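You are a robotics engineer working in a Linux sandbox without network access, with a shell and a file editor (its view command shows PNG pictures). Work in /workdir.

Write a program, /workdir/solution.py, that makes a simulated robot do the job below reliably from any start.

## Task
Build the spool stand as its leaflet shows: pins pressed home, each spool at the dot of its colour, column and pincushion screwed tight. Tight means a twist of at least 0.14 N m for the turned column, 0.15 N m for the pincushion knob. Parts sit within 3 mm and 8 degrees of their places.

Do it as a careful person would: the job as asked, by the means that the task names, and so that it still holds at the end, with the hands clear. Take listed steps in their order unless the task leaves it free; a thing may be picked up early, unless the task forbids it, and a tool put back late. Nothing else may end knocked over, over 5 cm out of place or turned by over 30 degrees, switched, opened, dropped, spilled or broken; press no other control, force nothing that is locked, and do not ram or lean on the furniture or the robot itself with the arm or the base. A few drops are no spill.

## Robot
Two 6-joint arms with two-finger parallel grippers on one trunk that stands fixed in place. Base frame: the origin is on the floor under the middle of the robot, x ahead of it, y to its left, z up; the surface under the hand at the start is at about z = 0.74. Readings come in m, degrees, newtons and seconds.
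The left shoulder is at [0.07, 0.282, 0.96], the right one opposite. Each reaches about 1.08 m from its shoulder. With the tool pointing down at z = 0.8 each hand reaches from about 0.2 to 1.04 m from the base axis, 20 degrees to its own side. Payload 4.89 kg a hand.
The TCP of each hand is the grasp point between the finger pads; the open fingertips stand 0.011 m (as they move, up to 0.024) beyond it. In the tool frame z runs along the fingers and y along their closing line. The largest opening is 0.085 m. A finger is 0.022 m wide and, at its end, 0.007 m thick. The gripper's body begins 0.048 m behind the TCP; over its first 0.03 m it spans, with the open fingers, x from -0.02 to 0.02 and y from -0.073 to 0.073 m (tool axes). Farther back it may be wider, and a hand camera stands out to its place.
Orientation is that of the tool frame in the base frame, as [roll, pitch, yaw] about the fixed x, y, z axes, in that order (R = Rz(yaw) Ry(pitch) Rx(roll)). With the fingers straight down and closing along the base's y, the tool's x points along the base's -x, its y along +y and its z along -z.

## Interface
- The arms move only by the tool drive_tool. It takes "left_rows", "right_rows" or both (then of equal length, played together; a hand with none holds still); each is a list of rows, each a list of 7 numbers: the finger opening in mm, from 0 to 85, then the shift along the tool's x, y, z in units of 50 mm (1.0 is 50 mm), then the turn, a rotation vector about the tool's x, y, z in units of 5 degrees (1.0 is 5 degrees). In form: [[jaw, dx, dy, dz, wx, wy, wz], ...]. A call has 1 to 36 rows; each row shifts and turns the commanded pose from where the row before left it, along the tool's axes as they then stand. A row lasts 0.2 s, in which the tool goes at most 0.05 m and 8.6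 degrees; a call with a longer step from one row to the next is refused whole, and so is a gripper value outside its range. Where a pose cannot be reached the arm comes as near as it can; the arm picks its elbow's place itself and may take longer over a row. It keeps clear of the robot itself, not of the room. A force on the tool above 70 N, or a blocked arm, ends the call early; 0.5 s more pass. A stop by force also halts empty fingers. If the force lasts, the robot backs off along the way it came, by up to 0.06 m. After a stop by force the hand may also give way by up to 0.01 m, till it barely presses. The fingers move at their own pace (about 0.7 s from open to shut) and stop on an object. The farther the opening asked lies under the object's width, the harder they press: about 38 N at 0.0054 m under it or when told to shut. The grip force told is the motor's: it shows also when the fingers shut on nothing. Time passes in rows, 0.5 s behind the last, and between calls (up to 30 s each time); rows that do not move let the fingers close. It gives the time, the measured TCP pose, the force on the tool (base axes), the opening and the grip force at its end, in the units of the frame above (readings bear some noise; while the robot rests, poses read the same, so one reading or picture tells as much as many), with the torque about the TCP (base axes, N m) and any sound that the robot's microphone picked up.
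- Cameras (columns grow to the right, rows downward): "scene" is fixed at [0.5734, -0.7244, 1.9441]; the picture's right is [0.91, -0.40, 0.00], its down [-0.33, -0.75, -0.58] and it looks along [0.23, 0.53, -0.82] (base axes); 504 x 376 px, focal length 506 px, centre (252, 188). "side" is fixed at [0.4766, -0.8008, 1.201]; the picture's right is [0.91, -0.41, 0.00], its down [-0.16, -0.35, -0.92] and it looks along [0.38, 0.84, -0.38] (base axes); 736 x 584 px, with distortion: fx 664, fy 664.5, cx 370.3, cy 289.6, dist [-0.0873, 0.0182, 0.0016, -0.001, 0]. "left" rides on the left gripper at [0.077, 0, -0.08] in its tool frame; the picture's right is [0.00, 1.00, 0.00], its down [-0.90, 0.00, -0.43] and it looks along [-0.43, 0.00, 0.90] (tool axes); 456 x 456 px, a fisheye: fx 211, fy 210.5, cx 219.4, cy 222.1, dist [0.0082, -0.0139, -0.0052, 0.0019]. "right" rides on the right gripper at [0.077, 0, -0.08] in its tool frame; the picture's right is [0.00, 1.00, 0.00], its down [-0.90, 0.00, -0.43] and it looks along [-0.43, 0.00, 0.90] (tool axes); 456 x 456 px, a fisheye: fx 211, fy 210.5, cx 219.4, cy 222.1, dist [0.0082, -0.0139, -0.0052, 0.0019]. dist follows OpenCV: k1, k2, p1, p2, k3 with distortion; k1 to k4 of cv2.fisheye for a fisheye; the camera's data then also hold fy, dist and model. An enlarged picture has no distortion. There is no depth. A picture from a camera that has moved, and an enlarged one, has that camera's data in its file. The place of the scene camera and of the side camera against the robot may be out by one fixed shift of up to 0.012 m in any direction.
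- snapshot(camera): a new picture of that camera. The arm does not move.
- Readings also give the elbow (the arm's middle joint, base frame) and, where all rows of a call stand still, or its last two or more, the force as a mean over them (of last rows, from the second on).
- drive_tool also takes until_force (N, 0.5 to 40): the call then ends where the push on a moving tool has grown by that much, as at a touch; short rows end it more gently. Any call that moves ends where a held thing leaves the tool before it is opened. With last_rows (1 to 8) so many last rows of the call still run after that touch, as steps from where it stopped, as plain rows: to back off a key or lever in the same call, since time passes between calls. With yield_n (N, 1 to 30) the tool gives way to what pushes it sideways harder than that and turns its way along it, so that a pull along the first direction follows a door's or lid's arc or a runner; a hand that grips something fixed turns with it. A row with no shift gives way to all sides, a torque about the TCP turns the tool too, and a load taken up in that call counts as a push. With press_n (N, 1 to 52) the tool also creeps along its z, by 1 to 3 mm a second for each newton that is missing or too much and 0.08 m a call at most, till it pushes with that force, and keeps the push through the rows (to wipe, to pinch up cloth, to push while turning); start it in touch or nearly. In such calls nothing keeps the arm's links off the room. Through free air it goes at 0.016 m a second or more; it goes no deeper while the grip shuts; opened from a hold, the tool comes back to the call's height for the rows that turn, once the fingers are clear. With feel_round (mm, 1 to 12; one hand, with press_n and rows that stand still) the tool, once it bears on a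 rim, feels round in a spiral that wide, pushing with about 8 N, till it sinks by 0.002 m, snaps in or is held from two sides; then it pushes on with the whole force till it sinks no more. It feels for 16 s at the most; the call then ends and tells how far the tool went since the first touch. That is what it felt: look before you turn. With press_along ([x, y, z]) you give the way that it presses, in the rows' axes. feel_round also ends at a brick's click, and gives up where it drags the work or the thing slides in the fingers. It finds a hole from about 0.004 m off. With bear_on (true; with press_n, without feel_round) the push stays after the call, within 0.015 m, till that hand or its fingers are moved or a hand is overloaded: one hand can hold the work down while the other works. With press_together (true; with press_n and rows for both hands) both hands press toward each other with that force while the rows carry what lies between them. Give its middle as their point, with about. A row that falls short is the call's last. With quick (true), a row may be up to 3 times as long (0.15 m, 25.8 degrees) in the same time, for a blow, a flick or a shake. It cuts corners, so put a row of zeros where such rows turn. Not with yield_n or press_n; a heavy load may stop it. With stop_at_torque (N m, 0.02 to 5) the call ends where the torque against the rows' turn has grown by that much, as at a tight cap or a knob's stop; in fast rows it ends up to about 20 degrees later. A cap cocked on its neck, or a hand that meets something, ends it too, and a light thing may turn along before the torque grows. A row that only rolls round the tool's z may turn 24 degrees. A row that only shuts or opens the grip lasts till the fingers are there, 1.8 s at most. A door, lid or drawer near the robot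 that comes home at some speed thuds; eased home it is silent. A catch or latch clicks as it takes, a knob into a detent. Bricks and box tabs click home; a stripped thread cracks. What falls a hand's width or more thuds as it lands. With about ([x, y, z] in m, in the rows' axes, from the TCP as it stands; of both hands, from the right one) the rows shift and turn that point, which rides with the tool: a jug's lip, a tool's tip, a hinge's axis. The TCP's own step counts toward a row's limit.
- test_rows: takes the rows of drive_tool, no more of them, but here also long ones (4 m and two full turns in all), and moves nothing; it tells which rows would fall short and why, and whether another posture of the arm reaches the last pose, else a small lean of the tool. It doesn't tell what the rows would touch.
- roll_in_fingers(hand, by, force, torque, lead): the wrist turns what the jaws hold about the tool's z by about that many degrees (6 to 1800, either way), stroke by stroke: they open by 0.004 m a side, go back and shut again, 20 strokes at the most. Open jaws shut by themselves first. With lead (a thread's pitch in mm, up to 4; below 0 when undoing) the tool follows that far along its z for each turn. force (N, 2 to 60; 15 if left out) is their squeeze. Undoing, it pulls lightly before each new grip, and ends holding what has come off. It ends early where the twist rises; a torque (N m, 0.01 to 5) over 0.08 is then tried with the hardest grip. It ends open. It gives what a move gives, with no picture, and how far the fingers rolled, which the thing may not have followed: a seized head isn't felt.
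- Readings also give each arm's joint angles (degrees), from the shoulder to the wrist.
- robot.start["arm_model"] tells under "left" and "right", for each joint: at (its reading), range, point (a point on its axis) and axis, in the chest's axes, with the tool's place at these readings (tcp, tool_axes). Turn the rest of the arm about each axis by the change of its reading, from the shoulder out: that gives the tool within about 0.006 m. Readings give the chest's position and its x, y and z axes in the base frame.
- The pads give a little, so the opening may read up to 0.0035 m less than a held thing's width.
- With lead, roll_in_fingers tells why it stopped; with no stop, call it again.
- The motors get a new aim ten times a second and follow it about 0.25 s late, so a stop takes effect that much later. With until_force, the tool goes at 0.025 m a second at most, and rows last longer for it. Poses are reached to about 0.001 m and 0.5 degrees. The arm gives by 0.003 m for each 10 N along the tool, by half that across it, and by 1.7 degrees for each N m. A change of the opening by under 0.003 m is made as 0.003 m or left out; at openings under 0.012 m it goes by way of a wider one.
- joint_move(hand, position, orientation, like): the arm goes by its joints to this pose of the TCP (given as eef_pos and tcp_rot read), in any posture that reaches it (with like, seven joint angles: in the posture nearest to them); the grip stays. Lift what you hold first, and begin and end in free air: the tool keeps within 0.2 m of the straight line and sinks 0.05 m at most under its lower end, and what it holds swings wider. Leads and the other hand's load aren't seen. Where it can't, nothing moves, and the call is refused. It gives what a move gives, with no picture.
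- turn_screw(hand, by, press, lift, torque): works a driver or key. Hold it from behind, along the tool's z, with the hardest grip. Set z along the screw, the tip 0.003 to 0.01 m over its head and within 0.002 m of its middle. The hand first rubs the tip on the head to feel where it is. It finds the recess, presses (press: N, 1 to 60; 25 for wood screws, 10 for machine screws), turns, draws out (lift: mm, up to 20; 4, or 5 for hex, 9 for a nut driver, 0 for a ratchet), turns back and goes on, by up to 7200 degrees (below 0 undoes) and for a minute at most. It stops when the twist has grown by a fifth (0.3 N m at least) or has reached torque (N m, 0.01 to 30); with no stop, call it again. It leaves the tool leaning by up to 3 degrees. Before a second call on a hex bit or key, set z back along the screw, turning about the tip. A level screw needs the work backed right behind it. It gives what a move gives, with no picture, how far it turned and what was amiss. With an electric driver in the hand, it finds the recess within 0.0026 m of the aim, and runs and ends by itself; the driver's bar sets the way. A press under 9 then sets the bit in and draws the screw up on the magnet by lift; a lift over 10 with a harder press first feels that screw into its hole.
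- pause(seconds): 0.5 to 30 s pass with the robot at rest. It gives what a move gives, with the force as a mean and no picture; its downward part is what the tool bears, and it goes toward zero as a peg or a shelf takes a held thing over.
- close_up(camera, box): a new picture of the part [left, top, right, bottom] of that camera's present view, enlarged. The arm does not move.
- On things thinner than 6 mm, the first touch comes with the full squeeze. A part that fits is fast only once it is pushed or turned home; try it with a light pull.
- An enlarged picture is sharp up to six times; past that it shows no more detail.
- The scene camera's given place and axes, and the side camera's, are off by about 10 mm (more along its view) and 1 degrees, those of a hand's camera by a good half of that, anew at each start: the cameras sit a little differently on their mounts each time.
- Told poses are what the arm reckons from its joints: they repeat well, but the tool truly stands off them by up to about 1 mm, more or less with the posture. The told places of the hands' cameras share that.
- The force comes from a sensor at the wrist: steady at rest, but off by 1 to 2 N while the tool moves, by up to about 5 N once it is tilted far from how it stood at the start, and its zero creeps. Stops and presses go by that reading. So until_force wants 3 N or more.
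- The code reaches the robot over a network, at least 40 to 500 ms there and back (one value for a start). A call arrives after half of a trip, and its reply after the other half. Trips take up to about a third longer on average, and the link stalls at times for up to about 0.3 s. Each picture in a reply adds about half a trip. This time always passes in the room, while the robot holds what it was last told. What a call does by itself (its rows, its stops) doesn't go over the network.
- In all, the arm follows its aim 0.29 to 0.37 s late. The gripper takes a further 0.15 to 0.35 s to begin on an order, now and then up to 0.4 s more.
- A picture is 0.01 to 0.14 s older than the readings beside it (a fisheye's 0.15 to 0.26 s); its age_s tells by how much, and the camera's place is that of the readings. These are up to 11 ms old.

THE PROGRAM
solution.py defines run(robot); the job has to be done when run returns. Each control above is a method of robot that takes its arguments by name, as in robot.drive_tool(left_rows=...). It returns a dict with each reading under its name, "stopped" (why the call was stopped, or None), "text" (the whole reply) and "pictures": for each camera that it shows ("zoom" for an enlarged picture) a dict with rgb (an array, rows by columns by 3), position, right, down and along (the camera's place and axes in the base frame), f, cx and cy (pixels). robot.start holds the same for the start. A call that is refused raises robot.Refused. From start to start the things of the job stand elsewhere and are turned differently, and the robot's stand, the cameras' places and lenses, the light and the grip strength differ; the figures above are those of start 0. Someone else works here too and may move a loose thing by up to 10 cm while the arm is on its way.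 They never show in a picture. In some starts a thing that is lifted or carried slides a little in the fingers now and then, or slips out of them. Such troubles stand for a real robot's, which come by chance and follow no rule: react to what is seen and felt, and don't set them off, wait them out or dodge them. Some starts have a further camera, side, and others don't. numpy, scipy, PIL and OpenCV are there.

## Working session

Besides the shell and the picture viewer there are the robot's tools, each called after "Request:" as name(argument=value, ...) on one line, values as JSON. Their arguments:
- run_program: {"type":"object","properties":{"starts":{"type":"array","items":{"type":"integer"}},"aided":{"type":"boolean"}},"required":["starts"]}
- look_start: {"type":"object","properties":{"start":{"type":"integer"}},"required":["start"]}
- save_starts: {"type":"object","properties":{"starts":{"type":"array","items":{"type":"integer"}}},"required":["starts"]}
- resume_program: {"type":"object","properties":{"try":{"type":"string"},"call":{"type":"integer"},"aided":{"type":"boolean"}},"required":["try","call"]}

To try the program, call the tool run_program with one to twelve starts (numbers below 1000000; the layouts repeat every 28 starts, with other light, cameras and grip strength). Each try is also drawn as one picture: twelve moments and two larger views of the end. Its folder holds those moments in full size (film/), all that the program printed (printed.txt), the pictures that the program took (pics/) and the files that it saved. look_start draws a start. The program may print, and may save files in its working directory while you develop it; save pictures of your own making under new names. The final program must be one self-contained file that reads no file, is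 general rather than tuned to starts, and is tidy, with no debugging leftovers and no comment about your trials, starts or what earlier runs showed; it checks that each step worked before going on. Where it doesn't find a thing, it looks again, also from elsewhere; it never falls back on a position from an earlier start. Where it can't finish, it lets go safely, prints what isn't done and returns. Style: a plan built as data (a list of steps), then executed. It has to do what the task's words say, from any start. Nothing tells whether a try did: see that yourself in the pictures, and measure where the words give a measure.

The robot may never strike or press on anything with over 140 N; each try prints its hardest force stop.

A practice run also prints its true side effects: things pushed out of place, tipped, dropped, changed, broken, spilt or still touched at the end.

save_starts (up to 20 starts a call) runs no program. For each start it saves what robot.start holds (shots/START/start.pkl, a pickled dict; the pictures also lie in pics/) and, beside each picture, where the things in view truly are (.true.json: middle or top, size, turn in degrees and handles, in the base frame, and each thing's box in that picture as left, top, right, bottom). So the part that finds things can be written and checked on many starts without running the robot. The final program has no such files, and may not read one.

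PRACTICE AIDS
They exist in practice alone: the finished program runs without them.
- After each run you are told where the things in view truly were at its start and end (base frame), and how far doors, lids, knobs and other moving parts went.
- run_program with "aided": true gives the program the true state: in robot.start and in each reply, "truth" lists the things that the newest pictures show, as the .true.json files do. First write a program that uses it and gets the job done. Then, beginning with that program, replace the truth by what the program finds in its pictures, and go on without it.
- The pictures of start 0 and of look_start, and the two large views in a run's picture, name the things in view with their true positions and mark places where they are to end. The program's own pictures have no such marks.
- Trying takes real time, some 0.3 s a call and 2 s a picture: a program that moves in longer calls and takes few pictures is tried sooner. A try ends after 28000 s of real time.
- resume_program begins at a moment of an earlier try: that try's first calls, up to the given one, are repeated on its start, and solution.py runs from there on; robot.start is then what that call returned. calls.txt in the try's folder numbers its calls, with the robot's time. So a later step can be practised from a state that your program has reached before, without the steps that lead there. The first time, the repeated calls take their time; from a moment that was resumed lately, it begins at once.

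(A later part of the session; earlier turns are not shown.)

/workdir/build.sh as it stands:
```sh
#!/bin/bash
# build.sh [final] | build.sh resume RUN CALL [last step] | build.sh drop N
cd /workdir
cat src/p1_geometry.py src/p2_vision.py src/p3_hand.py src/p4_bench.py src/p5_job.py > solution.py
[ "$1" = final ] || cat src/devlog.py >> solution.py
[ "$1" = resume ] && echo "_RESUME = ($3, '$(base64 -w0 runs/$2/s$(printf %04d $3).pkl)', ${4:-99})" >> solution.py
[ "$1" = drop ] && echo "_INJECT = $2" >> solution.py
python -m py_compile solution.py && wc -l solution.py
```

View /workdir/tmp/m.jpg

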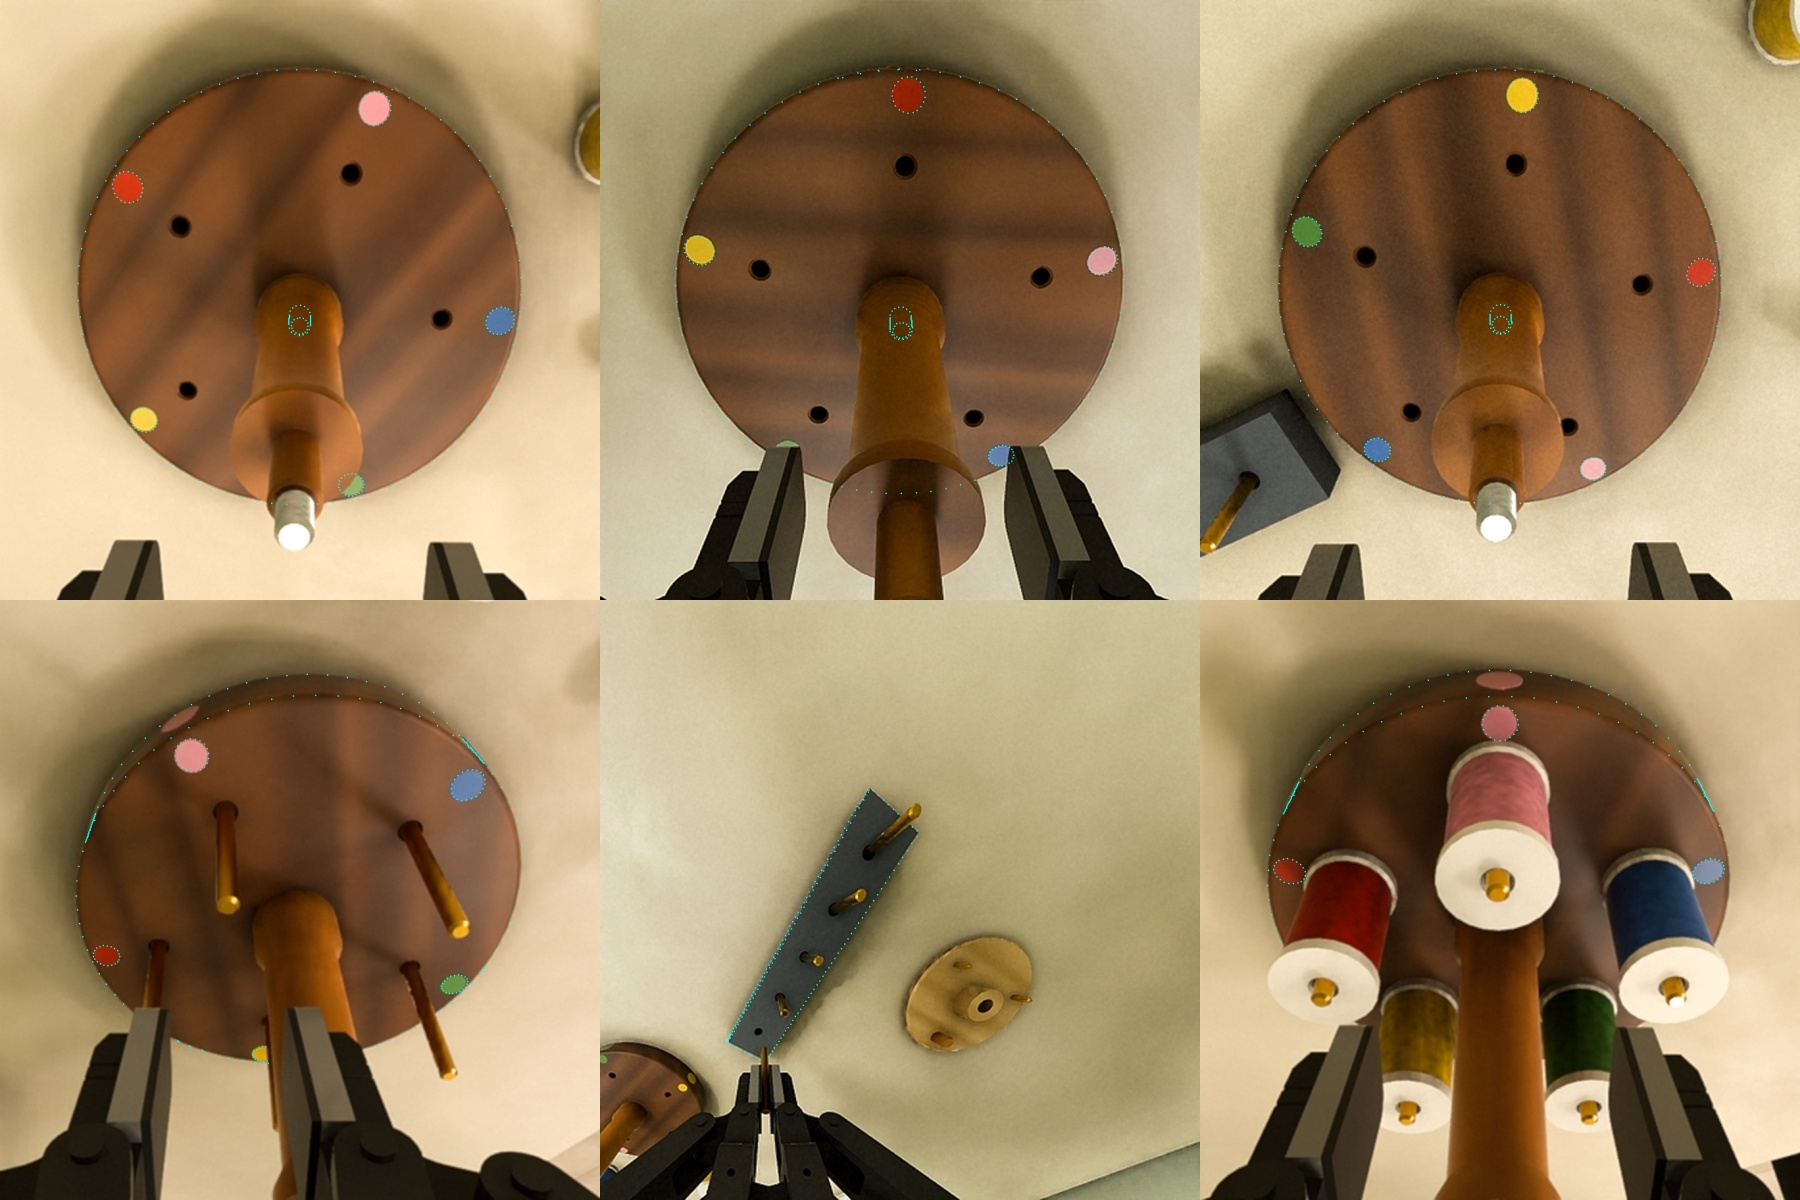

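```bash
cd /workdir; ./build.sh; rm -rf src_v3; cp -r src src_v3
```

```text
1810 solution.py
```

Request:
run_program(starts=[300,301,302,303,304,305,306,307,308,309,310,311], aided=true)

```text
start 300: the program ran to its end; ended at 1212 s after 493 calls; force stops 0; side effects: none; picture: runs/012_start300/film.png
truly, at the start (base frame, m): spool stand base middle [0.811, 0.177, 0.758], turned 8.0 degrees; red quilting spool middle [0.753, -0.065, 0.765], turned 147.0 degrees; yellow quilting spool middle [0.88, -0.009, 0.765], turned -71.0 degrees; green quilting spool middle [0.811, -0.193, 0.765], turned 150.0 degrees; blue quilting spool middle [0.74, 0.037, 0.765], turned 165.0 degrees; pink quilting spool middle [0.916, -0.153, 0.765], turned -125.0 degrees; bobbin deck middle [1.018, 0.359, 0.753], turned -115.0 degrees; steel thimble middle [0.864, -0.211, 0.751], turned -105.0 degrees; full bobbin middle [0.862, -0.075, 0.746], turned -156.0 degrees; full bobbin middle [0.955, 0.037, 0.746], turned 25.0 degrees; turned column middle [0.869, 0.306, 0.816], turned 176.0 degrees; pincushion knob middle [0.674, -0.155, 0.759], turned 120.0 degrees; brass spool pin middle [0.802, 0.476, 0.781], turned -176.0 degrees; brass spool pin middle [0.805, 0.436, 0.781], turned -176.0 degrees; brass spool pin middle [0.808, 0.396, 0.781], turned -176.0 degrees; brass spool pin middle [0.81, 0.356, 0.781], turned -176.0 degrees
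truly, at the end (base frame, m): spool stand base middle [0.644, 0.127, 0.758], turned 8.0 degrees; red quilting spool middle [0.652, 0.073, 0.789], turned -115.0 degrees; yellow quilting spool middle [0.698, 0.117, 0.789], turned 143.0 degrees; green quilting spool middle [0.67, 0.175, 0.789], turned 107.0 degrees; blue quilting spool middle [0.606, 0.166, 0.789], turned 163.0 degrees; pink quilting spool middle [0.595, 0.103, 0.789], turned -115.0 degrees; bobbin deck middle [0.644, 0.126, 0.892], turned 7.0 degrees; steel thimble middle [0.649, 0.083, 0.898], turned -8.0 degrees; full bobbin middle [0.679, 0.153, 0.893], turned 107.0 degrees; full bobbin middle [0.605, 0.143, 0.893], turned 16.0 degrees; turned column middle [0.644, 0.127, 0.84], turned 154.0 degrees; pincushion knob middle [0.644, 0.127, 0.924], turned 111.0 degrees; brass spool pin middle [0.596, 0.103, 0.785], turned 161.0 degrees; brass spool pin middle [0.607, 0.166, 0.785], turned 104.0 degrees; brass spool pin middle [0.67, 0.174, 0.785], turned 32.0 degrees; brass spool pin middle [0.697, 0.117, 0.785], turned -40.0 degrees
The spool stand is built.

start 301: the program ran to its end; ended at 1673 s after 695 calls; force stops 0; side effects: none; picture: runs/012_start301/film.png
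truly, at the start (base frame, m): spool stand base middle [0.85, 0.029, 0.758], turned -85.0 degrees; red quilting spool middle [0.693, -0.195, 0.765], turned -138.0 degrees; yellow quilting spool middle [0.686, 0.001, 0.765], turned 167.0 degrees; green quilting spool middle [0.727, -0.331, 0.765], turned 141.0 degrees; blue quilting spool middle [0.891, -0.159, 0.765], turned -17.0 degrees; pink quilting spool middle [0.832, -0.224, 0.765], turned -57.0 degrees; bobbin deck middle [0.902, 0.345, 0.753], turned -114.0 degrees; steel thimble middle [0.634, 0.038, 0.751], turned -42.0 degrees; full bobbin middle [0.82, -0.138, 0.746], turned -82.0 degrees; full bobbin middle [0.754, -0.117, 0.746], turned -159.0 degrees; turned column middle [0.848, 0.165, 0.756], turned 0.0 degrees; pincushion knob middle [0.99, 0.127, 0.759], turned -12.0 degrees; brass spool pin middle [0.703, 0.369, 0.781], turned 157.0 degrees; brass spool pin middle [0.688, 0.332, 0.781], turned 157.0 degrees; brass spool pin middle [0.673, 0.295, 0.781], turned 157.0 degrees; brass spool pin middle [0.657, 0.258, 0.781], turned 157.0 degrees
truly, at the end (base frame, m): spool stand base middle [0.743, -0.004, 0.758], turned -85.0 degrees; red quilting spool middle [0.688, -0.008, 0.789], turned -133.0 degrees; yellow quilting spool middle [0.73, -0.057, 0.789], turned -90.0 degrees; green quilting spool middle [0.789, -0.032, 0.789], turned -70.0 degrees; blue quilting spool middle [0.784, 0.031, 0.789], turned -22.0 degrees; pink quilting spool middle [0.722, 0.047, 0.789], turned -124.0 degrees; bobbin deck middle [0.742, -0.004, 0.892], turned -87.0 degrees; steel thimble middle [0.634, 0.038, 0.751], turned -42.0 degrees; full bobbin middle [0.82, -0.138, 0.746], turned -82.0 degrees;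 full bobbin middle [0.766, -0.04, 0.893], turned -126.0 degrees; turned column middle [0.743, -0.004, 0.84], turned -1.0 degrees; pincushion knob middle [0.743, -0.004, 0.924], turned -37.0 degrees; brass spool pin middle [0.689, -0.008, 0.785], turned 65.0 degrees; brass spool pin middle [0.73, -0.056, 0.785], turned 136.0 degrees; brass spool pin middle [0.789, -0.032, 0.785], turned 118.0 degrees; brass spool pin middle [0.784, 0.031, 0.785], turned -43.0 degrees
bobbin 2: the bobbin 2 is not where it was
bobbin 2: the bobbin 2 is not where it was
bobbin 2: the bobbin 2 is not where it was
bobbin 2: the bobbin 2 is not where it was
bobbin 2: the bobbin 2 is not where it was
bobbin 2: the bobbin 2 is not where it was
bobbin 2: the bobbin 2 is not where it was
Not done: bobbin 2, thimble

start 302: the program ran to its end; ended at 1527 s after 640 calls; force stops 0; side effects: none; picture: runs/012_start302/film.png
truly, at the start (base frame, m): spool stand base middle [0.796, 0.052, 0.758], turned -1.0 degrees; red quilting spool middle [0.936, -0.316, 0.765], turned 45.0 degrees; yellow quilting spool middle [0.754, -0.117, 0.765], turned -68.0 degrees; green quilting spool middle [0.822, -0.242, 0.765], turned -173.0 degrees; blue quilting spool middle [0.861, -0.094, 0.765], turned 44.0 degrees; pink quilting spool middle [0.705, -0.191, 0.765], turned -20.0 degrees; bobbin deck middle [0.939, 0.332, 0.753], turned 97.0 degrees; steel thimble middle [0.777, -0.172, 0.751], turned -167.0 degrees; full bobbin middle [1.017, -0.249, 0.746], turned 49.0 degrees; full bobbin middle [0.9, -0.242, 0.746], turned 21.0 degrees; turned column middle [1.025, 0.176, 0.756], turned -50.0 degrees; pincushion knob middle [0.957, 0.02, 0.759], turned 135.0 degrees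; brass spool pin middle [0.729, 0.391, 0.781], turned -159.0 degrees; brass spool pin middle [0.743, 0.353, 0.781], turned -159.0 degrees; brass spool pin middle [0.757, 0.316, 0.781], turned -159.0 degrees; brass spool pin middle [0.771, 0.278, 0.781], turned -159.0 degrees
truly, at the end (base frame, m): spool stand base middle [0.741, -0.004, 0.758], turned -2.0 degrees; red quilting spool middle [0.739, -0.058, 0.789], turned 103.0 degrees; yellow quilting spool middle [0.792, -0.023, 0.789], turned -62.0 degrees; green quilting spool middle [0.774, 0.039, 0.789], turned -151.0 degrees; blue quilting spool middle [0.71, 0.041, 0.789], turned 3.0 degrees; pink quilting spool middle [0.688, -0.019, 0.789], turned -19.0 degrees; bobbin deck middle [0.741, -0.004, 0.892], turned 0.0 degrees; steel thimble middle [0.777, -0.172, 0.751], turned -167.0 degrees; full bobbin middle [0.61, -0.15, 0.746], turned 61.0 degrees; full bobbin middle [0.9, -0.242, 0.746], turned 21.0 degrees; turned column middle [0.741, -0.004, 0.84], turned -31.0 degrees; pincushion knob middle [0.741, -0.004, 0.924], turned 135.0 degrees; brass spool pin middle [0.689, -0.019, 0.785], turned -180.0 degrees; brass spool pin middle [0.711, 0.041, 0.785], turned 94.0 degrees; brass spool pin middle [0.774, 0.039, 0.785], turned 172.0 degrees; brass spool pin middle [0.791, -0.022, 0.785], turned -170.0 degrees
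yellow spool: the fingers missed the yellow spool
bobbin 1: the bobbin 1 is not where it was
bobbin 1: the bobbin 1 is not where it was
bobbin 1: the bobbin 1 is not where it was
bobbin 1: the bobbin 1 is not where it was
bobbin 1: the bobbin 1 is not where it was
bobbin 1: the bobbin 1 is not where it was
bobbin 1: the bobbin 1 is not where it was
Not done: bobbin 1, bobbin 2, thimble

start 303: the program ran to its end; ended at 1488 s after 690 calls; force stops 0; side effects: none; picture: runs/012_start303/film.png
truly, at the start (base frame, m): spool stand base middle [0.878, 0.049, 0.758], turned -69.0 degrees; red quilting spool middle [0.935, -0.234, 0.765], turned -75.0 degrees; yellow quilting spool middle [0.713, 0.019, 0.765], turned 66.0 degrees; green quilting spool middle [0.74, -0.332, 0.765], turned 131.0 degrees; blue quilting spool middle [0.9, -0.159, 0.765], turned -32.0 degrees; pink quilting spool middle [0.988, -0.104, 0.765], turned -153.0 degrees; bobbin deck middle [1.108, 0.347, 0.753], turned 180.0 degrees; steel thimble middle [0.717, -0.102, 0.751], turned -99.0 degrees; full bobbin middle [0.821, -0.42, 0.746], turned 133.0 degrees; full bobbin middle [0.725, -0.151, 0.746], turned -159.0 degrees; turned column middle [1.091, 0.157, 0.756], turned -37.0 degrees; pincushion knob middle [0.842, -0.283, 0.759], turned -81.0 degrees; brass spool pin middle [0.922, 0.384, 0.781], turned 175.0 degrees; brass spool pin middle [0.919, 0.344, 0.781], turned 175.0 degrees; brass spool pin middle [0.916, 0.304, 0.781], turned 175.0 degrees; brass spool pin middle [0.912, 0.264, 0.781], turned 175.0 degrees
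truly, at the end (base frame, m): spool stand base middle [0.73, 0.011, 0.758], turned -70.0 degrees; red quilting spool middle [0.679, -0.007, 0.789], turned -55.0 degrees; yellow quilting spool middle [0.733, -0.043, 0.789], turned 128.0 degrees; green quilting spool middle [0.782, -0.003, 0.789], turned 145.0 degrees; blue quilting spool middle [0.761, 0.057, 0.789], turned -27.0 degrees; pink quilting spool middle [0.698, 0.055, 0.789], turned 140.0 degrees; bobbin deck middle [0.73, 0.012, 0.892], turned -68.0 degrees; steel thimble middle [0.717, -0.102, 0.751], turned -99.0 degrees; full bobbin middle [0.821, -0.42, 0.746], turned 133.0 degrees; full bobbin middle [0.725, -0.151, 0.746], turned -159.0 degrees; turned column middle [0.73, 0.011, 0.84], turned 23.0 degrees; pincushion knob middle [0.73, 0.011, 0.924], turned -75.0 degrees; brass spool pin middle [0.698, 0.054, 0.785], turned 143.0 degrees; brass spool pin middle [0.761, 0.056, 0.785], turned 26.0 degrees; brass spool pin middle [0.782, -0.004, 0.785], turned 74.0 degrees; brass spool pin middle [0.732, -0.043, 0.785], turned -178.0 degrees
base: the fingers missed the yellow spool
column: the column lies otherwise than it seemed to
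column: the column lies otherwise than it seemed to
bobbin 1: the bobbin 1 is not where it was
bobbin 1: the bobbin 1 is not where it was
bobbin 1: the bobbin 1 is not where it was
bobbin 1: the bobbin 1 is not where it was
bobbin 1: the bobbin 1 is not where it was
bobbin 1: the bobbin 1 is not where it was
bobbin 1: the bobbin 1 is not where it was
Not done: bobbin 1, bobbin 2, thimble

start 304: the program ran to its end; ended at 1214 s after 536 calls; force stops 0; side effects: none; picture: runs/012_start304/film.png
truly, at the start (base frame, m): spool stand base middle [0.717, 0.0, 0.758], turned 34.0 degrees; red quilting spool middle [0.923, -0.337, 0.765], turned 164.0 degrees; yellow quilting spool middle [0.879, -0.11, 0.765], turned 170.0 degrees; green quilting spool middle [0.867, -0.376, 0.765], turned 160.0 degrees; blue quilting spool middle [0.825, -0.168, 0.765], turned 169.0 degrees; pink quilting spool middle [0.784, -0.299, 0.765], turned -87.0 degrees; bobbin deck middle [0.968, 0.339, 0.753], turned -161.0 degrees; steel thimble middle [0.926, 0.038, 0.751], turned -92.0 degrees; full bobbin middle [0.624, -0.298, 0.746], turned -94.0 degrees; full bobbin middle [0.642, -0.186, 0.746], turned 82.0 degrees; turned column middle [0.918, 0.172, 0.756], turned 121.0 degrees; pincushion knob middle [1.057, -0.423, 0.759], turned 92.0 degrees; brass spool pin middle [0.778, 0.331, 0.781], turned 167.0 degrees; brass spool pin middle [0.769, 0.292, 0.781], turned 167.0 degrees; brass spool pin middle [0.76, 0.253, 0.781], turned 167.0 degrees; brass spool pin middle [0.752, 0.214, 0.781], turned 167.0 degrees
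truly, at the end (base frame, m): spool stand base middle [0.72, 0.0, 0.758], turned 33.0 degrees; red quilting spool middle [0.749, -0.046, 0.789], turned -103.0 degrees; yellow quilting spool middle [0.773, 0.014, 0.789], turned -161.0 degrees; green quilting spool middle [0.723, 0.054, 0.789], turned 97.0 degrees; blue quilting spool middle [0.669, 0.019, 0.789], turned 163.0 degrees; pink quilting spool middle [0.686, -0.043, 0.789], turned -36.0 degrees; bobbin deck middle [0.72, 0.0, 0.892], turned 31.0 degrees; steel thimble middle [0.742, -0.037, 0.898], turned -47.0 degrees; full bobbin middle [0.678, -0.001, 0.893], turned -93.0 degrees; full bobbin middle [0.741, 0.038, 0.893], turned 128.0 degrees; turned column middle [0.72, 0.0, 0.84], turned -28.0 degrees; pincushion knob middle [0.72, 0.0, 0.924], turned 74.0 degrees; brass spool pin middle [0.749, -0.046, 0.785], turned -177.0 degrees; brass spool pin middle [0.772, 0.014, 0.785], turned 105.0 degrees; brass spool pin middle [0.723, 0.054, 0.785], turned 177.0 degrees; brass spool pin middle [0.669, 0.019, 0.785], turned -141.0 degrees
The spool stand is built.

start 305: the program ran to its end; ended at 1344 s after 557 calls; force stops 0; side effects: none; picture: runs/012_start305/film.png
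truly, at the start (base frame, m): spool stand base middle [0.737, -0.005, 0.758], turned 137.0 degrees; red quilting spool middle [0.738, -0.309, 0.765], turned 37.0 degrees; yellow quilting spool middle [0.711, -0.176, 0.765], turned 153.0 degrees; green quilting spool middle [0.802, -0.463, 0.765], turned 89.0 degrees; blue quilting spool middle [0.794, -0.177, 0.765], turned -138.0 degrees; pink quilting spool middle [0.805, -0.249, 0.765], turned -55.0 degrees; bobbin deck middle [0.889, 0.341, 0.753], turned 4.0 degrees; steel thimble middle [0.827, -0.333, 0.751], turned 179.0 degrees; full bobbin middle [0.99, -0.404, 0.746], turned 70.0 degrees; full bobbin middle [0.976, -0.093, 0.746], turned 79.0 degrees; turned column middle [0.975, 0.183, 0.756], turned 3.0 degrees; pincushion knob middle [0.89, -0.438, 0.759], turned 94.0 degrees; brass spool pin middle [0.774, 0.352, 0.781], turned 160.0 degrees; brass spool pin middle [0.76, 0.315, 0.781], turned 160.0 degrees; brass spool pin middle [0.746, 0.277, 0.781], turned 160.0 degrees; brass spool pin middle [0.732, 0.24, 0.781], turned 160.0 degrees
truly, at the end (base frame, m): spool stand base middle [0.739, -0.006, 0.758], turned 137.0 degrees; red quilting spool middle [0.777, 0.033, 0.789], turned -37.0 degrees; yellow quilting spool middle [0.713, 0.041, 0.789], turned 152.0 degrees; green quilting spool middle [0.686, -0.016, 0.789], turned 129.0 degrees; blue quilting spool middle [0.732, -0.061, 0.789], turned -70.0 degrees; pink quilting spool middle [0.789, -0.03, 0.789], turned 99.0 degrees; bobbin deck middle [0.74, -0.007, 0.892], turned 137.0 degrees; steel thimble middle [0.769, 0.025, 0.898], turned -141.0 degrees; full bobbin middle [0.697, 0.002, 0.893], turned 58.0 degrees; full bobbin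 middle [0.753, -0.048, 0.893], turned 171.0 degrees; turned column middle [0.739, -0.006, 0.84], turned -48.0 degrees; pincushion knob middle [0.739, -0.006, 0.924], turned 109.0 degrees; brass spool pin middle [0.777, 0.033, 0.785], turned -14.0 degrees; brass spool pin middle [0.714, 0.041, 0.785], turned 58.0 degrees; brass spool pin middle [0.686, -0.016, 0.785], turned 70.0 degrees; brass spool pin middle [0.732, -0.06, 0.785], turned 143.0 degrees
column: the column lies otherwise than it seemed to
column: the column lies otherwise than it seemed to
deck: the fingers touched something beside the deck
The spool stand is built.

start 306: the program ran to its end; ended at 1484 s after 601 calls; force stops 0; side effects: none; picture: runs/012_start306/film.png
truly, at the start (base frame, m): spool stand base middle [0.875, 0.023, 0.758], turned -134.0 degrees; red quilting spool middle [0.848, -0.256, 0.765], turned 8.0 degrees; yellow quilting spool middle [0.723, -0.176, 0.765], turned -164.0 degrees; green quilting spool middle [0.716, -0.325, 0.765], turned -96.0 degrees; blue quilting spool middle [0.867, -0.131, 0.765], turned -174.0 degrees; pink quilting spool middle [0.747, -0.241, 0.765], turned 129.0 degrees; bobbin deck middle [0.777, 0.367, 0.753], turned -100.0 degrees; steel thimble middle [0.66, -0.097, 0.751], turned 50.0 degrees; full bobbin middle [0.944, -0.179, 0.746], turned -78.0 degrees; full bobbin middle [0.684, -0.419, 0.746], turned -169.0 degrees; turned column middle [0.859, 0.199, 0.756], turned -132.0 degrees; pincushion knob middle [0.994, -0.349, 0.759], turned 65.0 degrees; brass spool pin middle [0.707, 0.233, 0.781], turned 148.0 degrees; brass spool pin middle [0.686, 0.199, 0.781], turned 148.0 degrees; brass spool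 pin middle [0.664, 0.166, 0.781], turned 148.0 degrees; brass spool pin middle [0.643, 0.132, 0.781], turned 148.0 degrees
truly, at the end (base frame, m): spool stand base middle [0.744, -0.002, 0.758], turned -133.0 degrees; red quilting spool middle [0.705, 0.035, 0.789], turned -4.0 degrees; yellow quilting spool middle [0.696, -0.028, 0.789], turned -142.0 degrees; green quilting spool middle [0.755, -0.056, 0.789], turned 5.0 degrees; blue quilting spool middle [0.798, -0.009, 0.789], turned -166.0 degrees; pink quilting spool middle [0.767, 0.046, 0.789], turned 163.0 degrees; bobbin deck middle [0.745, -0.003, 0.892], turned -130.0 degrees; steel thimble middle [0.66, -0.097, 0.751], turned 50.0 degrees; full bobbin middle [0.737, -0.045, 0.893], turned 2.0 degrees; full bobbin middle [0.684, -0.419, 0.746], turned -169.0 degrees; turned column middle [0.744, -0.002, 0.84], turned 17.0 degrees; pincushion knob middle [0.744, -0.002, 0.924], turned 68.0 degrees; brass spool pin middle [0.705, 0.034, 0.785], turned 77.0 degrees; brass spool pin middle [0.697, -0.028, 0.785], turned 92.0 degrees; brass spool pin middle [0.754, -0.055, 0.785], turned 161.0 degrees; brass spool pin middle [0.798, -0.009, 0.785], turned -101.0 degrees
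bobbin 2: the bobbin 2 is not where it was
bobbin 2: the bobbin 2 is not where it was
bobbin 2: the bobbin 2 is not where it was
bobbin 2: the bobbin 2 is not where it was
bobbin 2: the bobbin 2 is not where it was
bobbin 2: the bobbin 2 is not where it was
bobbin 2: the bobbin 2 is not where it was
Not done: bobbin 2, thimble

start 307: the program ran to its end; ended at 1319 s after 528 calls; force stops 0; side effects: none; picture: runs/012_start307/film.png
truly, at the start (base frame, m): spool stand base middle [0.759, 0.046, 0.758], turned -5.0 degrees; red quilting spool middle [0.951, -0.165, 0.765], turned 156.0 degrees; yellow quilting spool middle [0.799, -0.12, 0.765], turned -154.0 degrees; green quilting spool middle [0.721, -0.276, 0.765], turned -96.0 degrees; blue quilting spool middle [0.938, -0.229, 0.765], turned -109.0 degrees; pink quilting spool middle [0.797, -0.262, 0.765], turned -44.0 degrees; bobbin deck middle [1.05, 0.147, 0.753], turned 176.0 degrees; steel thimble middle [0.849, -0.121, 0.751], turned -128.0 degrees; full bobbin middle [0.981, 0.023, 0.746], turned -28.0 degrees; full bobbin middle [0.882, -0.256, 0.746], turned 84.0 degrees; turned column middle [0.928, 0.156, 0.756], turned -32.0 degrees; pincushion knob middle [0.916, -0.333, 0.759], turned 179.0 degrees; brass spool pin middle [0.76, 0.394, 0.781], turned -169.0 degrees; brass spool pin middle [0.768, 0.354, 0.781], turned -169.0 degrees; brass spool pin middle [0.776, 0.315, 0.781], turned -169.0 degrees; brass spool pin middle [0.784, 0.276, 0.781], turned -169.0 degrees
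truly, at the end (base frame, m): spool stand base middle [0.72, 0.031, 0.758], turned -6.0 degrees; red quilting spool middle [0.715, -0.023, 0.789], turned -165.0 degrees; yellow quilting spool middle [0.77, 0.01, 0.789], turned -13.0 degrees; green quilting spool middle [0.756, 0.072, 0.789], turned -78.0 degrees; blue quilting spool middle [0.693, 0.078, 0.789], turned -138.0 degrees; pink quilting spool middle [0.667, 0.02, 0.789], turned -32.0 degrees; bobbin deck middle [0.72, 0.032, 0.892], turned -9.0 degrees; steel thimble middle [0.714, -0.01, 0.898], turned -62.0 degrees; full bobbin middle [0.76, 0.048, 0.893], turned -128.0 degrees; full bobbin middle [0.687, 0.058, 0.893], turned 45.0 degrees; turned column middle [0.72, 0.031, 0.84], turned 11.0 degrees; pincushion knob middle [0.72, 0.031, 0.924], turned -177.0 degrees; brass spool pin middle [0.668, 0.02, 0.785], turned 162.0 degrees; brass spool pin middle [0.693, 0.078, 0.785], turned 90.0 degrees; brass spool pin middle [0.757, 0.072, 0.785], turned 18.0 degrees; brass spool pin middle [0.77, 0.009, 0.785], turned -54.0 degrees
column: the column is not where it was
The spool stand is built.

start 308: the program ran to its end; ended at 1262 s after 550 calls; force stops 0; side effects: none; picture: runs/012_start308/film.png
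truly, at the start (base frame, m): spool stand base middle [0.893, 0.123, 0.758], turned -1.0 degrees; red quilting spool middle [0.961, -0.248, 0.765], turned -79.0 degrees; yellow quilting spool middle [0.796, -0.033, 0.765], turned -30.0 degrees; green quilting spool middle [0.815, -0.36, 0.765], turned 114.0 degrees; blue quilting spool middle [1.001, -0.064, 0.765], turned 19.0 degrees; pink quilting spool middle [0.872, -0.211, 0.765], turned 103.0 degrees; bobbin deck middle [0.999, 0.407, 0.753], turned -83.0 degrees; steel thimble middle [0.937, -0.182, 0.751], turned 77.0 degrees; full bobbin middle [0.859, -0.153, 0.746], turned 53.0 degrees; full bobbin middle [0.98, -0.334, 0.746], turned 164.0 degrees; turned column middle [0.898, 0.296, 0.756], turned 153.0 degrees; pincushion knob middle [0.744, 0.068, 0.759], turned -40.0 degrees; brass spool pin middle [0.773, 0.422, 0.781], turned 178.0 degrees; brass spool pin middle [0.772, 0.382, 0.781], turned 178.0 degrees; brass spool pin middle [0.77, 0.342, 0.781], turned 178.0 degrees; brass spool pin middle [0.768, 0.302, 0.781], turned 178.0 degrees
truly, at the end (base frame, m): spool stand base middle [0.7, 0.057, 0.758], turned 1.0 degrees; red quilting spool middle [0.701, 0.002, 0.789], turned -17.0 degrees; yellow quilting spool middle [0.752, 0.042, 0.789], turned -32.0 degrees; green quilting spool middle [0.731, 0.101, 0.789], turned 139.0 degrees; blue quilting spool middle [0.667, 0.1, 0.789], turned -34.0 degrees; pink quilting spool middle [0.649, 0.039, 0.789], turned 122.0 degrees; bobbin deck middle [0.7, 0.056, 0.892], turned 0.0 degrees; steel thimble middle [0.7, 0.013, 0.898], turned 167.0 degrees; full bobbin middle [0.737, 0.077, 0.893], turned 65.0 degrees; full bobbin middle [0.663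, 0.078, 0.893], turned 134.0 degrees; turned column middle [0.7, 0.057, 0.84], turned -146.0 degrees; pincushion knob middle [0.7, 0.057, 0.924], turned -69.0 degrees; brass spool pin middle [0.649, 0.039, 0.785], turned 155.0 degrees; brass spool pin middle [0.668, 0.1, 0.785], turned 97.0 degrees; brass spool pin middle [0.731, 0.101, 0.785], turned 26.0 degrees; brass spool pin middle [0.752, 0.041, 0.785], turned -47.0 degrees
bobbin 1: the bobbin 1 is not where it was
The spool stand is built.

start 309: the program ran to its end; ended at 345 s after 168 calls; force stops 0; side effects: none; picture: runs/012_start309/film.png
truly, at the start (base frame, m): spool stand base middle [0.84, -0.062, 0.758], turned 175.0 degrees; red quilting spool middle [0.988, -0.328, 0.765], turned -96.0 degrees; yellow quilting spool middle [0.646, -0.235, 0.765], turned 122.0 degrees; green quilting spool middle [0.852, -0.323, 0.765], turned -114.0 degrees; blue quilting spool middle [0.859, -0.266, 0.765], turned -169.0 degrees; pink quilting spool middle [0.735, -0.373, 0.765], turned 137.0 degrees; bobbin deck middle [0.901, 0.353, 0.753], turned 37.0 degrees; steel thimble middle [1.013, -0.195, 0.751], turned 138.0 degrees; full bobbin middle [0.659, -0.114, 0.746], turned -7.0 degrees; full bobbin middle [0.849, -0.415, 0.746], turned 55.0 degrees; turned column middle [1.026, 0.037, 0.756], turned 82.0 degrees; pincushion knob middle [0.845, -0.502, 0.759], turned -28.0 degrees; brass spool pin middle [0.724, 0.255, 0.781], turned -167.0 degrees; brass spool pin middle [0.733, 0.216, 0.781], turned -167.0 degrees; brass spool pin middle [0.743, 0.177, 0.781], turned -167.0 degrees; brass spool pin middle [0.752, 0.138, 0.781], turned -167.0 degrees
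truly, at the end (base frame, m): spool stand base middle [0.73, -0.031, 0.758], turned 175.0 degrees; red quilting spool middle [0.988, -0.328, 0.765], turned -96.0 degrees; yellow quilting spool middle [0.646, -0.235, 0.765], turned 122.0 degrees; green quilting spool middle [0.852, -0.323, 0.765], turned -114.0 degrees; blue quilting spool middle [0.859, -0.266, 0.765], turned -169.0 degrees; pink quilting spool middle [0.735, -0.373, 0.765], turned 137.0 degrees; bobbin deck middle [0.901, 0.353, 0.753], turned 37.0 degrees; steel thimble middle [1.013, -0.195, 0.751], turned 138.0 degrees; full bobbin middle [0.659, -0.114, 0.746], turned -7.0 degrees; full bobbin middle [0.849, -0.415, 0.746], turned 55.0 degrees; turned column middle [1.026, 0.037, 0.756], turned 82.0 degrees; pincushion knob middle [0.845, -0.502, 0.759], turned -28.0 degrees; brass spool pin middle [0.724, 0.255, 0.781], turned -167.0 degrees; brass spool pin middle [0.733, 0.216, 0.781], turned -167.0 degrees; brass spool pin middle [0.743, 0.177, 0.781], turned -167.0 degrees; brass spool pin middle [0.752, 0.138, 0.781], turned -167.0 degrees
column: the column lies otherwise than it seemed to
column: the column cannot be taken and set down
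column: the column cannot be taken and set down
column: the column cannot be taken and set down
column: the column cannot be taken and set down
column: the column cannot be taken and set down
column: the column cannot be taken and set down
Not done: column, pin 1, pin 2, pin 3, pin 4, pin 5, red spool, yellow spool, green spool, blue spool, pink spool, deck, knob, bobbin 1, bobbin 2, thimble

start 310: the program ran to its end; ended at 1302 s after 510 calls; force stops 0; side effects: none; picture: runs/012_start310/film.png
truly, at the start (base frame, m): spool stand base middle [0.762, 0.018, 0.758], turned 22.0 degrees; red quilting spool middle [0.913, -0.179, 0.765], turned -140.0 degrees; yellow quilting spool middle [0.765, -0.166, 0.765], turned -72.0 degrees; green quilting spool middle [0.796, -0.331, 0.765], turned 24.0 degrees; blue quilting spool middle [0.843, -0.201, 0.765], turned -162.0 degrees; pink quilting spool middle [0.738, -0.259, 0.765], turned 175.0 degrees; bobbin deck middle [0.989, 0.298, 0.753], turned -9.0 degrees; steel thimble middle [0.852, -0.258, 0.751], turned 26.0 degrees; full bobbin middle [0.915, -0.347, 0.746], turned 39.0 degrees; full bobbin middle [0.666, -0.223, 0.746], turned 132.0 degrees; turned column middle [0.934, 0.15, 0.756], turned -161.0 degrees; pincushion knob middle [0.924, -0.094, 0.759], turned 5.0 degrees; brass spool pin middle [0.66, 0.331, 0.781], turned 168.0 degrees; brass spool pin middle [0.652, 0.292, 0.781], turned 168.0 degrees; brass spool pin middle [0.643, 0.253, 0.781], turned 168.0 degrees; brass spool pin middle [0.635, 0.214, 0.781], turned 168.0 degrees
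truly, at the end (base frame, m): spool stand base middle [0.74, 0.002, 0.758], turned 21.0 degrees; red quilting spool middle [0.759, -0.049, 0.789], turned -60.0 degrees; yellow quilting spool middle [0.794, 0.004, 0.789], turned -49.0 degrees; green quilting spool middle [0.754, 0.055, 0.789], turned -45.0 degrees; blue quilting spool middle [0.695, 0.032, 0.789], turned -165.0 degrees; pink quilting spool middle [0.698, -0.032, 0.789], turned -147.0 degrees; bobbin deck middle [0.74, 0.002, 0.892], turned 23.0 degrees; steel thimble middle [0.757, -0.037, 0.898], turned -42.0 degrees; full bobbin middle [0.698, 0.008, 0.893], turned 33.0 degrees; full bobbin middle [0.766, 0.036, 0.893], turned -176.0 degrees; turned column middle [0.74, 0.002, 0.84], turned 50.0 degrees; pincushion knob middle [0.74, 0.002, 0.924], turned -6.0 degrees; brass spool pin middle [0.76, -0.049, 0.785], turned 171.0 degrees; brass spool pin middle [0.794, 0.005, 0.785], turned 93.0 degrees; brass spool pin middle [0.754, 0.054, 0.785], turned 164.0 degrees; brass spool pin middle [0.695, 0.031, 0.785], turned -138.0 degrees
The spool stand is built.

start 311: the program ran to its end; ended at 1305 s after 600 calls; force stops 0; side effects: none; picture: runs/012_start311/film.png
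truly, at the start (base frame, m): spool stand base middle [0.863, -0.13, 0.758], turned -85.0 degrees; red quilting spool middle [0.878, -0.371, 0.765], turned -163.0 degrees; yellow quilting spool middle [0.687, -0.117, 0.765], turned -156.0 degrees; green quilting spool middle [0.573, -0.285, 0.765], turned 33.0 degrees; blue quilting spool middle [0.853, -0.276, 0.765], turned 171.0 degrees; pink quilting spool middle [0.727, -0.283, 0.765], turned 94.0 degrees; bobbin deck middle [0.898, 0.32, 0.753], turned -122.0 degrees; steel thimble middle [0.926, -0.439, 0.751], turned -82.0 degrees; full bobbin middle [1.071, -0.417, 0.746], turned 150.0 degrees; full bobbin middle [1.002, -0.295, 0.746], turned -166.0 degrees; turned column middle [0.978, 0.099, 0.756], turned 77.0 degrees; pincushion knob middle [0.787, 0.061, 0.759], turned -86.0 degrees; brass spool pin middle [0.648, 0.222, 0.781], turned 173.0 degrees; brass spool pin middle [0.643, 0.182, 0.781], turned 173.0 degrees; brass spool pin middle [0.638, 0.142, 0.781], turned 173.0 degrees; brass spool pin middle [0.633, 0.103, 0.781], turned 173.0 degrees
truly, at the end (base frame, m): spool stand base middle [0.702, -0.06, 0.758], turned -86.0 degrees; red quilting spool middle [0.878, -0.371, 0.765], turned -163.0 degrees; yellow quilting spool middle [0.647, -0.064, 0.789], turned -151.0 degrees; green quilting spool middle [0.573, -0.285, 0.765], turned 33.0 degrees; blue quilting spool middle [0.853, -0.276, 0.765], turned 171.0 degrees; pink quilting spool middle [0.727, -0.283, 0.765], turned 94.0 degrees; bobbin deck middle [0.898, 0.32, 0.753], turned -122.0 degrees; steel thimble middle [0.926, -0.439, 0.751], turned -82.0 degrees; full bobbin middle [1.071, -0.417, 0.746], turned 150.0 degrees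; full bobbin middle [1.002, -0.295, 0.746], turned -166.0 degrees; turned column middle [0.702, -0.06, 0.84], turned 143.0 degrees; pincushion knob middle [0.787, 0.061, 0.759], turned -86.0 degrees; brass spool pin middle [0.648, -0.064, 0.785], turned -146.0 degrees; brass spool pin middle [0.689, -0.112, 0.785], turned -73.0 degrees; brass spool pin middle [0.748, -0.088, 0.785], turned -152.0 degrees; brass spool pin middle [0.743, -0.025, 0.785], turned -20.0 degrees
yellow spool: the yellow spool is nowhere to be seen
yellow spool: the yellow spool is nowhere to be seen
yellow spool: the yellow spool is nowhere to be seen
yellow spool: the yellow spool is nowhere to be seen
yellow spool: the yellow spool is nowhere to be seen
yellow spool: the yellow spool is nowhere to be seen
yellow spool: the yellow spool is nowhere to be seen
Not done: yellow spool, green spool, blue spool, pink spool, deck, knob, bobbin 1, bobbin 2, thimble
```

```bash
cd /workdir; tail -qn1 runs/012_*/log.txt | tr '\n' ';'; echo; for s in 301 302 303 306 308; do echo == $s; grep -E "settle bobbin|take bobbin|recognise bobbin" runs/012_start$s/log.txt | cut -c1-150 | sed -n '1,9p'; done; for s in 300 304 305 307 310; do grep -E "settle (bobbin|thimble)" runs/012_start$s/log.txt | cut -c1-60; done
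```

```text
[493 1212s] END real 3958 cpu 277;[695 1673s] END real 4653 cpu 324;[640 1527s] END real 4492 cpu 319;[690 1488s] END real 4375 cpu 368;[536 1214s] END real 4197 cpu 288;[557 1344s] END real 4290 cpu 325;[601 1484s] END real 4450 cpu 312;[528 1319s] END real 4249 cpu 303;[550 1262s] END real 4077 cpu 281;[168 345s] END real 1578 cpu 239;[510 1302s] END real 4306 cpu 292;[600 1305s] END real 3276 cpu 312;
== 301
[58 170s]   recognise bobbin 1 0.62 [ 756.5 -116.8  745.7] tipped 0 truth-est [-2.5 -0.2  0.3]
[58 170s]   recognise bobbin 2 0.51 [ 822.6 -138.5  745.7] tipped 0 truth-est [-2.6  0.5  0.3]
[511 1345s]  take bobbin 1 right slant -15 for rest [766.1 -40.4 886.6]
[514 1359s]   settle bobbin 1 score 0.56 moved [-2.   0.4 -0. ] at [ 754.5 -116.4  745.7] truth-est [-0.5 -0.6  0.3]
[529 1388s]  take bobbin 2 right slant 0 for rest [761.9  35.  886.8]
[531 1396s]   settle bobbin 2 score 0.00 moved [-1.9  1.3 -0.1] at [ 820.7 -137.2  745.6] truth-est [-0.7 -0.8  0.4]
[549 1419s]   recognise bobbin 2 0.58 [ 823.4 -137.2  745.7] tipped 0 truth-est [-3.4 -0.8  0.3]
[549 1419s]  take bobbin 2 right slant 0 for rest [765.6  33.6 886.9]
[551 1431s]   settle bobbin 2 score 0.00 moved [-2.8  0.1 -0.1] at [ 820.6 -137.1  745.7] truth-est [-0.6 -0.9  0.3]
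== 302
[58 161s]   recognise bobbin 1 0.57 [1019.1 -248.8  745.7] tipped 0 truth-est [-2.1 -0.2  0.3]
[58 161s]   recognise bobbin 2 0.56 [ 901.6 -241.7  745.7] tipped 0 truth-est [-1.6 -0.3  0.3]
[323 806s]   recognise bobbin 1 1.00 [1018.4 -248.9  745.7] tipped 0 truth-est [-1.4 -0.1  0.3]
[323 806s]   recognise bobbin 2 1.00 [ 901.1 -241.   745.7] tipped 0 truth-est [-1.1 -1.   0.3]
[508 1292s]  take bobbin 1 right slant -15 for stand [ 610. -150.  740.]
[511 1307s]   settle bobbin 1 score 0.54 moved [-0.4 -0.5 -0.2] at [1018.  -249.4  745.5] truth-est [-1.   0.4  0.5]
[522 1334s]  take bobbin 1 right slant 0 for rest [777.7  17.8 886.8]
[524 1338s]   settle bobbin 1 score 0.00 moved [ 0.1 -0.1 -0.2] at [ 610.1 -150.1  745.6] truth-est [-0.1  0.1  0.4]
[542 1358s]   recognise bobbin 1 0.69 [ 610.8 -151.   745.7] tipped 0 truth-est [-0.8  1.   0.3]
== 303
[90 209s]   recognise bobbin 1 0.52 [ 725.8 -149.9  745.7] tipped 0 truth-est [-0.8 -1.1  0.3]
[90 209s]   recognise bobbin 2 0.60 [ 822.2 -420.1  745.7] tipped 0 truth-est [-1.2  0.1  0.3]
[114 273s]   recognise bobbin 1 1.00 [ 726.2 -151.   745.8] tipped 0 truth-est [-1.2  0.   0.2]
[114 273s]   recognise bobbin 2 1.00 [ 822.5 -420.2  745.7] tipped 0 truth-est [-1.5  0.2  0.3]
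[171 411s]   recognise bobbin 1 1.00 [ 725.9 -151.   745.8] tipped 0 truth-est [-0.9  0.   0.2]
[171 411s]   recognise bobbin 2 1.00 [ 822.4 -420.5  745.8] tipped 0 truth-est [-1.4  0.5  0.2]
[190 442s]   recognise bobbin 1 1.00 [ 725.6 -150.9  745.8] tipped 0 truth-est [-0.6 -0.1  0.2]
[190 442s]   recognise bobbin 2 1.00 [ 821.8 -419.9  745.8] tipped 0 truth-est [-0.8 -0.1  0.2]
[572 1313s]  take bobbin 1 right slant 15 for rest [764.1 -15.  886.9]
== 306
[58 169s]   recognise bobbin 1 0.44 [ 941.7 -178.1  745.7] tipped 0 truth-est [ 2.3 -0.9  0.3]
[58 169s]   recognise bobbin 2 0.59 [ 683.4 -419.5  745.8] tipped 0 truth-est [0.6 0.5 0.2]
[74 223s]   recognise bobbin 1 0.58 [ 942.9 -179.2  745.7] tipped 0 truth-est [1.1 0.2 0.3]
[467 1237s]  take bobbin 1 right slant -15 for rest [736.5 -44.9 886.8]
[469 1244s]   settle bobbin 1 score 0.51 moved [ 0.8  0.5 -0.1] at [ 943.8 -178.7  745.6] truth-est [ 0.2 -0.3  0.4]
[483 1273s]  take bobbin 2 right slant 0 for rest [784.6  11.7 886.9]
[485 1280s]   settle bobbin 2 score 0.00 moved [ 0.4  0.9 -0. ] at [ 683.8 -418.6  745.8] truth-est [ 0.2 -0.4  0.2]
[503 1303s]   recognise bobbin 2 0.61 [ 683.8 -419.7  745.8] tipped 0 truth-est [0.2 0.7 0.2]
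[503 1303s]  take bobbin 2 right slant 0 for rest [785.5  10.7 886.9]
== 308
[58 148s]   recognise bobbin 1 0.60 [ 859.4 -152.8  745.7] tipped 0 truth-est [-0.4 -0.2  0.3]
[58 148s]   recognise bobbin 2 0.62 [ 980.5 -334.3  745.7] tipped 0 truth-est [-0.5  0.3  0.3]
[477 1121s]  take bobbin 1 right slant 0 for rest [737.1  77.3 886.7]
[480 1134s]   settle bobbin 1 score 0.00 moved [ 0.1 -0.2 -0.1] at [ 859.4 -153.   745.6] truth-est [-0.4 -0.   0.4]
[498 1153s]   recognise bobbin 1 0.62 [ 860.6 -153.4  745.7] tipped 0 truth-est [-1.6  0.4  0.3]
[498 1153s]   recognise bobbin 2 1.00 [ 979.4 -333.9  745.7] tipped 0 truth-est [ 0.6 -0.1  0.3]
[498 1153s]  take bobbin 1 right slant 0 for rest [737.   73.9 886.8]
[500 1164s]   settle bobbin 1 score 0.64 moved [-1.4  0.3 -0.1] at [ 859.3 -153.1  745.6] truth-est [-0.3  0.1  0.4]
[514 1187s]  take bobbin 2 right slant -15 for rest [662.7  78.1 886.9]
[439 1097s]   settle bobbin 1 score 0.65 moved [-3.2  0.8 -0
[456 1131s]   settle bobbin 2 score 0.70 moved [-3.5  0.5  0
[478 1179s]   settle thimble score 0.58 moved [-0.4  0.4 -0.
[487 1119s]   settle bobbin 1 score 0.61 moved [-1.2  0.1 -0
[504 1152s]   settle bobbin 2 score 0.49 moved [-0.8  0.4 -0
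[520 1183s]   settle thimble score 0.48 moved [-2.4  0.1 -0.
[509 1244s]   settle bobbin 1 score 0.54 moved [-0.9 -1.4 -0
[525 1277s]   settle bobbin 2 score 0.48 moved [-1.5 -0.8  0
[542 1311s]   settle thimble score 0.54 moved [-0.7 -0.8 -0.
[477 1210s]   settle bobbin 1 score 0.56 moved [-2.  -1.9  0
[496 1252s]   settle bobbin 2 score 0.52 moved [-0.8 -0.8  0
[512 1286s]   settle thimble score 0.60 moved [-3.8  2.6 -0.
[455 1187s]   settle bobbin 1 score 0.62 moved [-0.8 -0.  -0
[471 1222s]   settle bobbin 2 score 0.52 moved [ 3.8 -3.2 -0
[491 1264s]   settle thimble score 0.58 moved [-2.4  3.8 -0.
```

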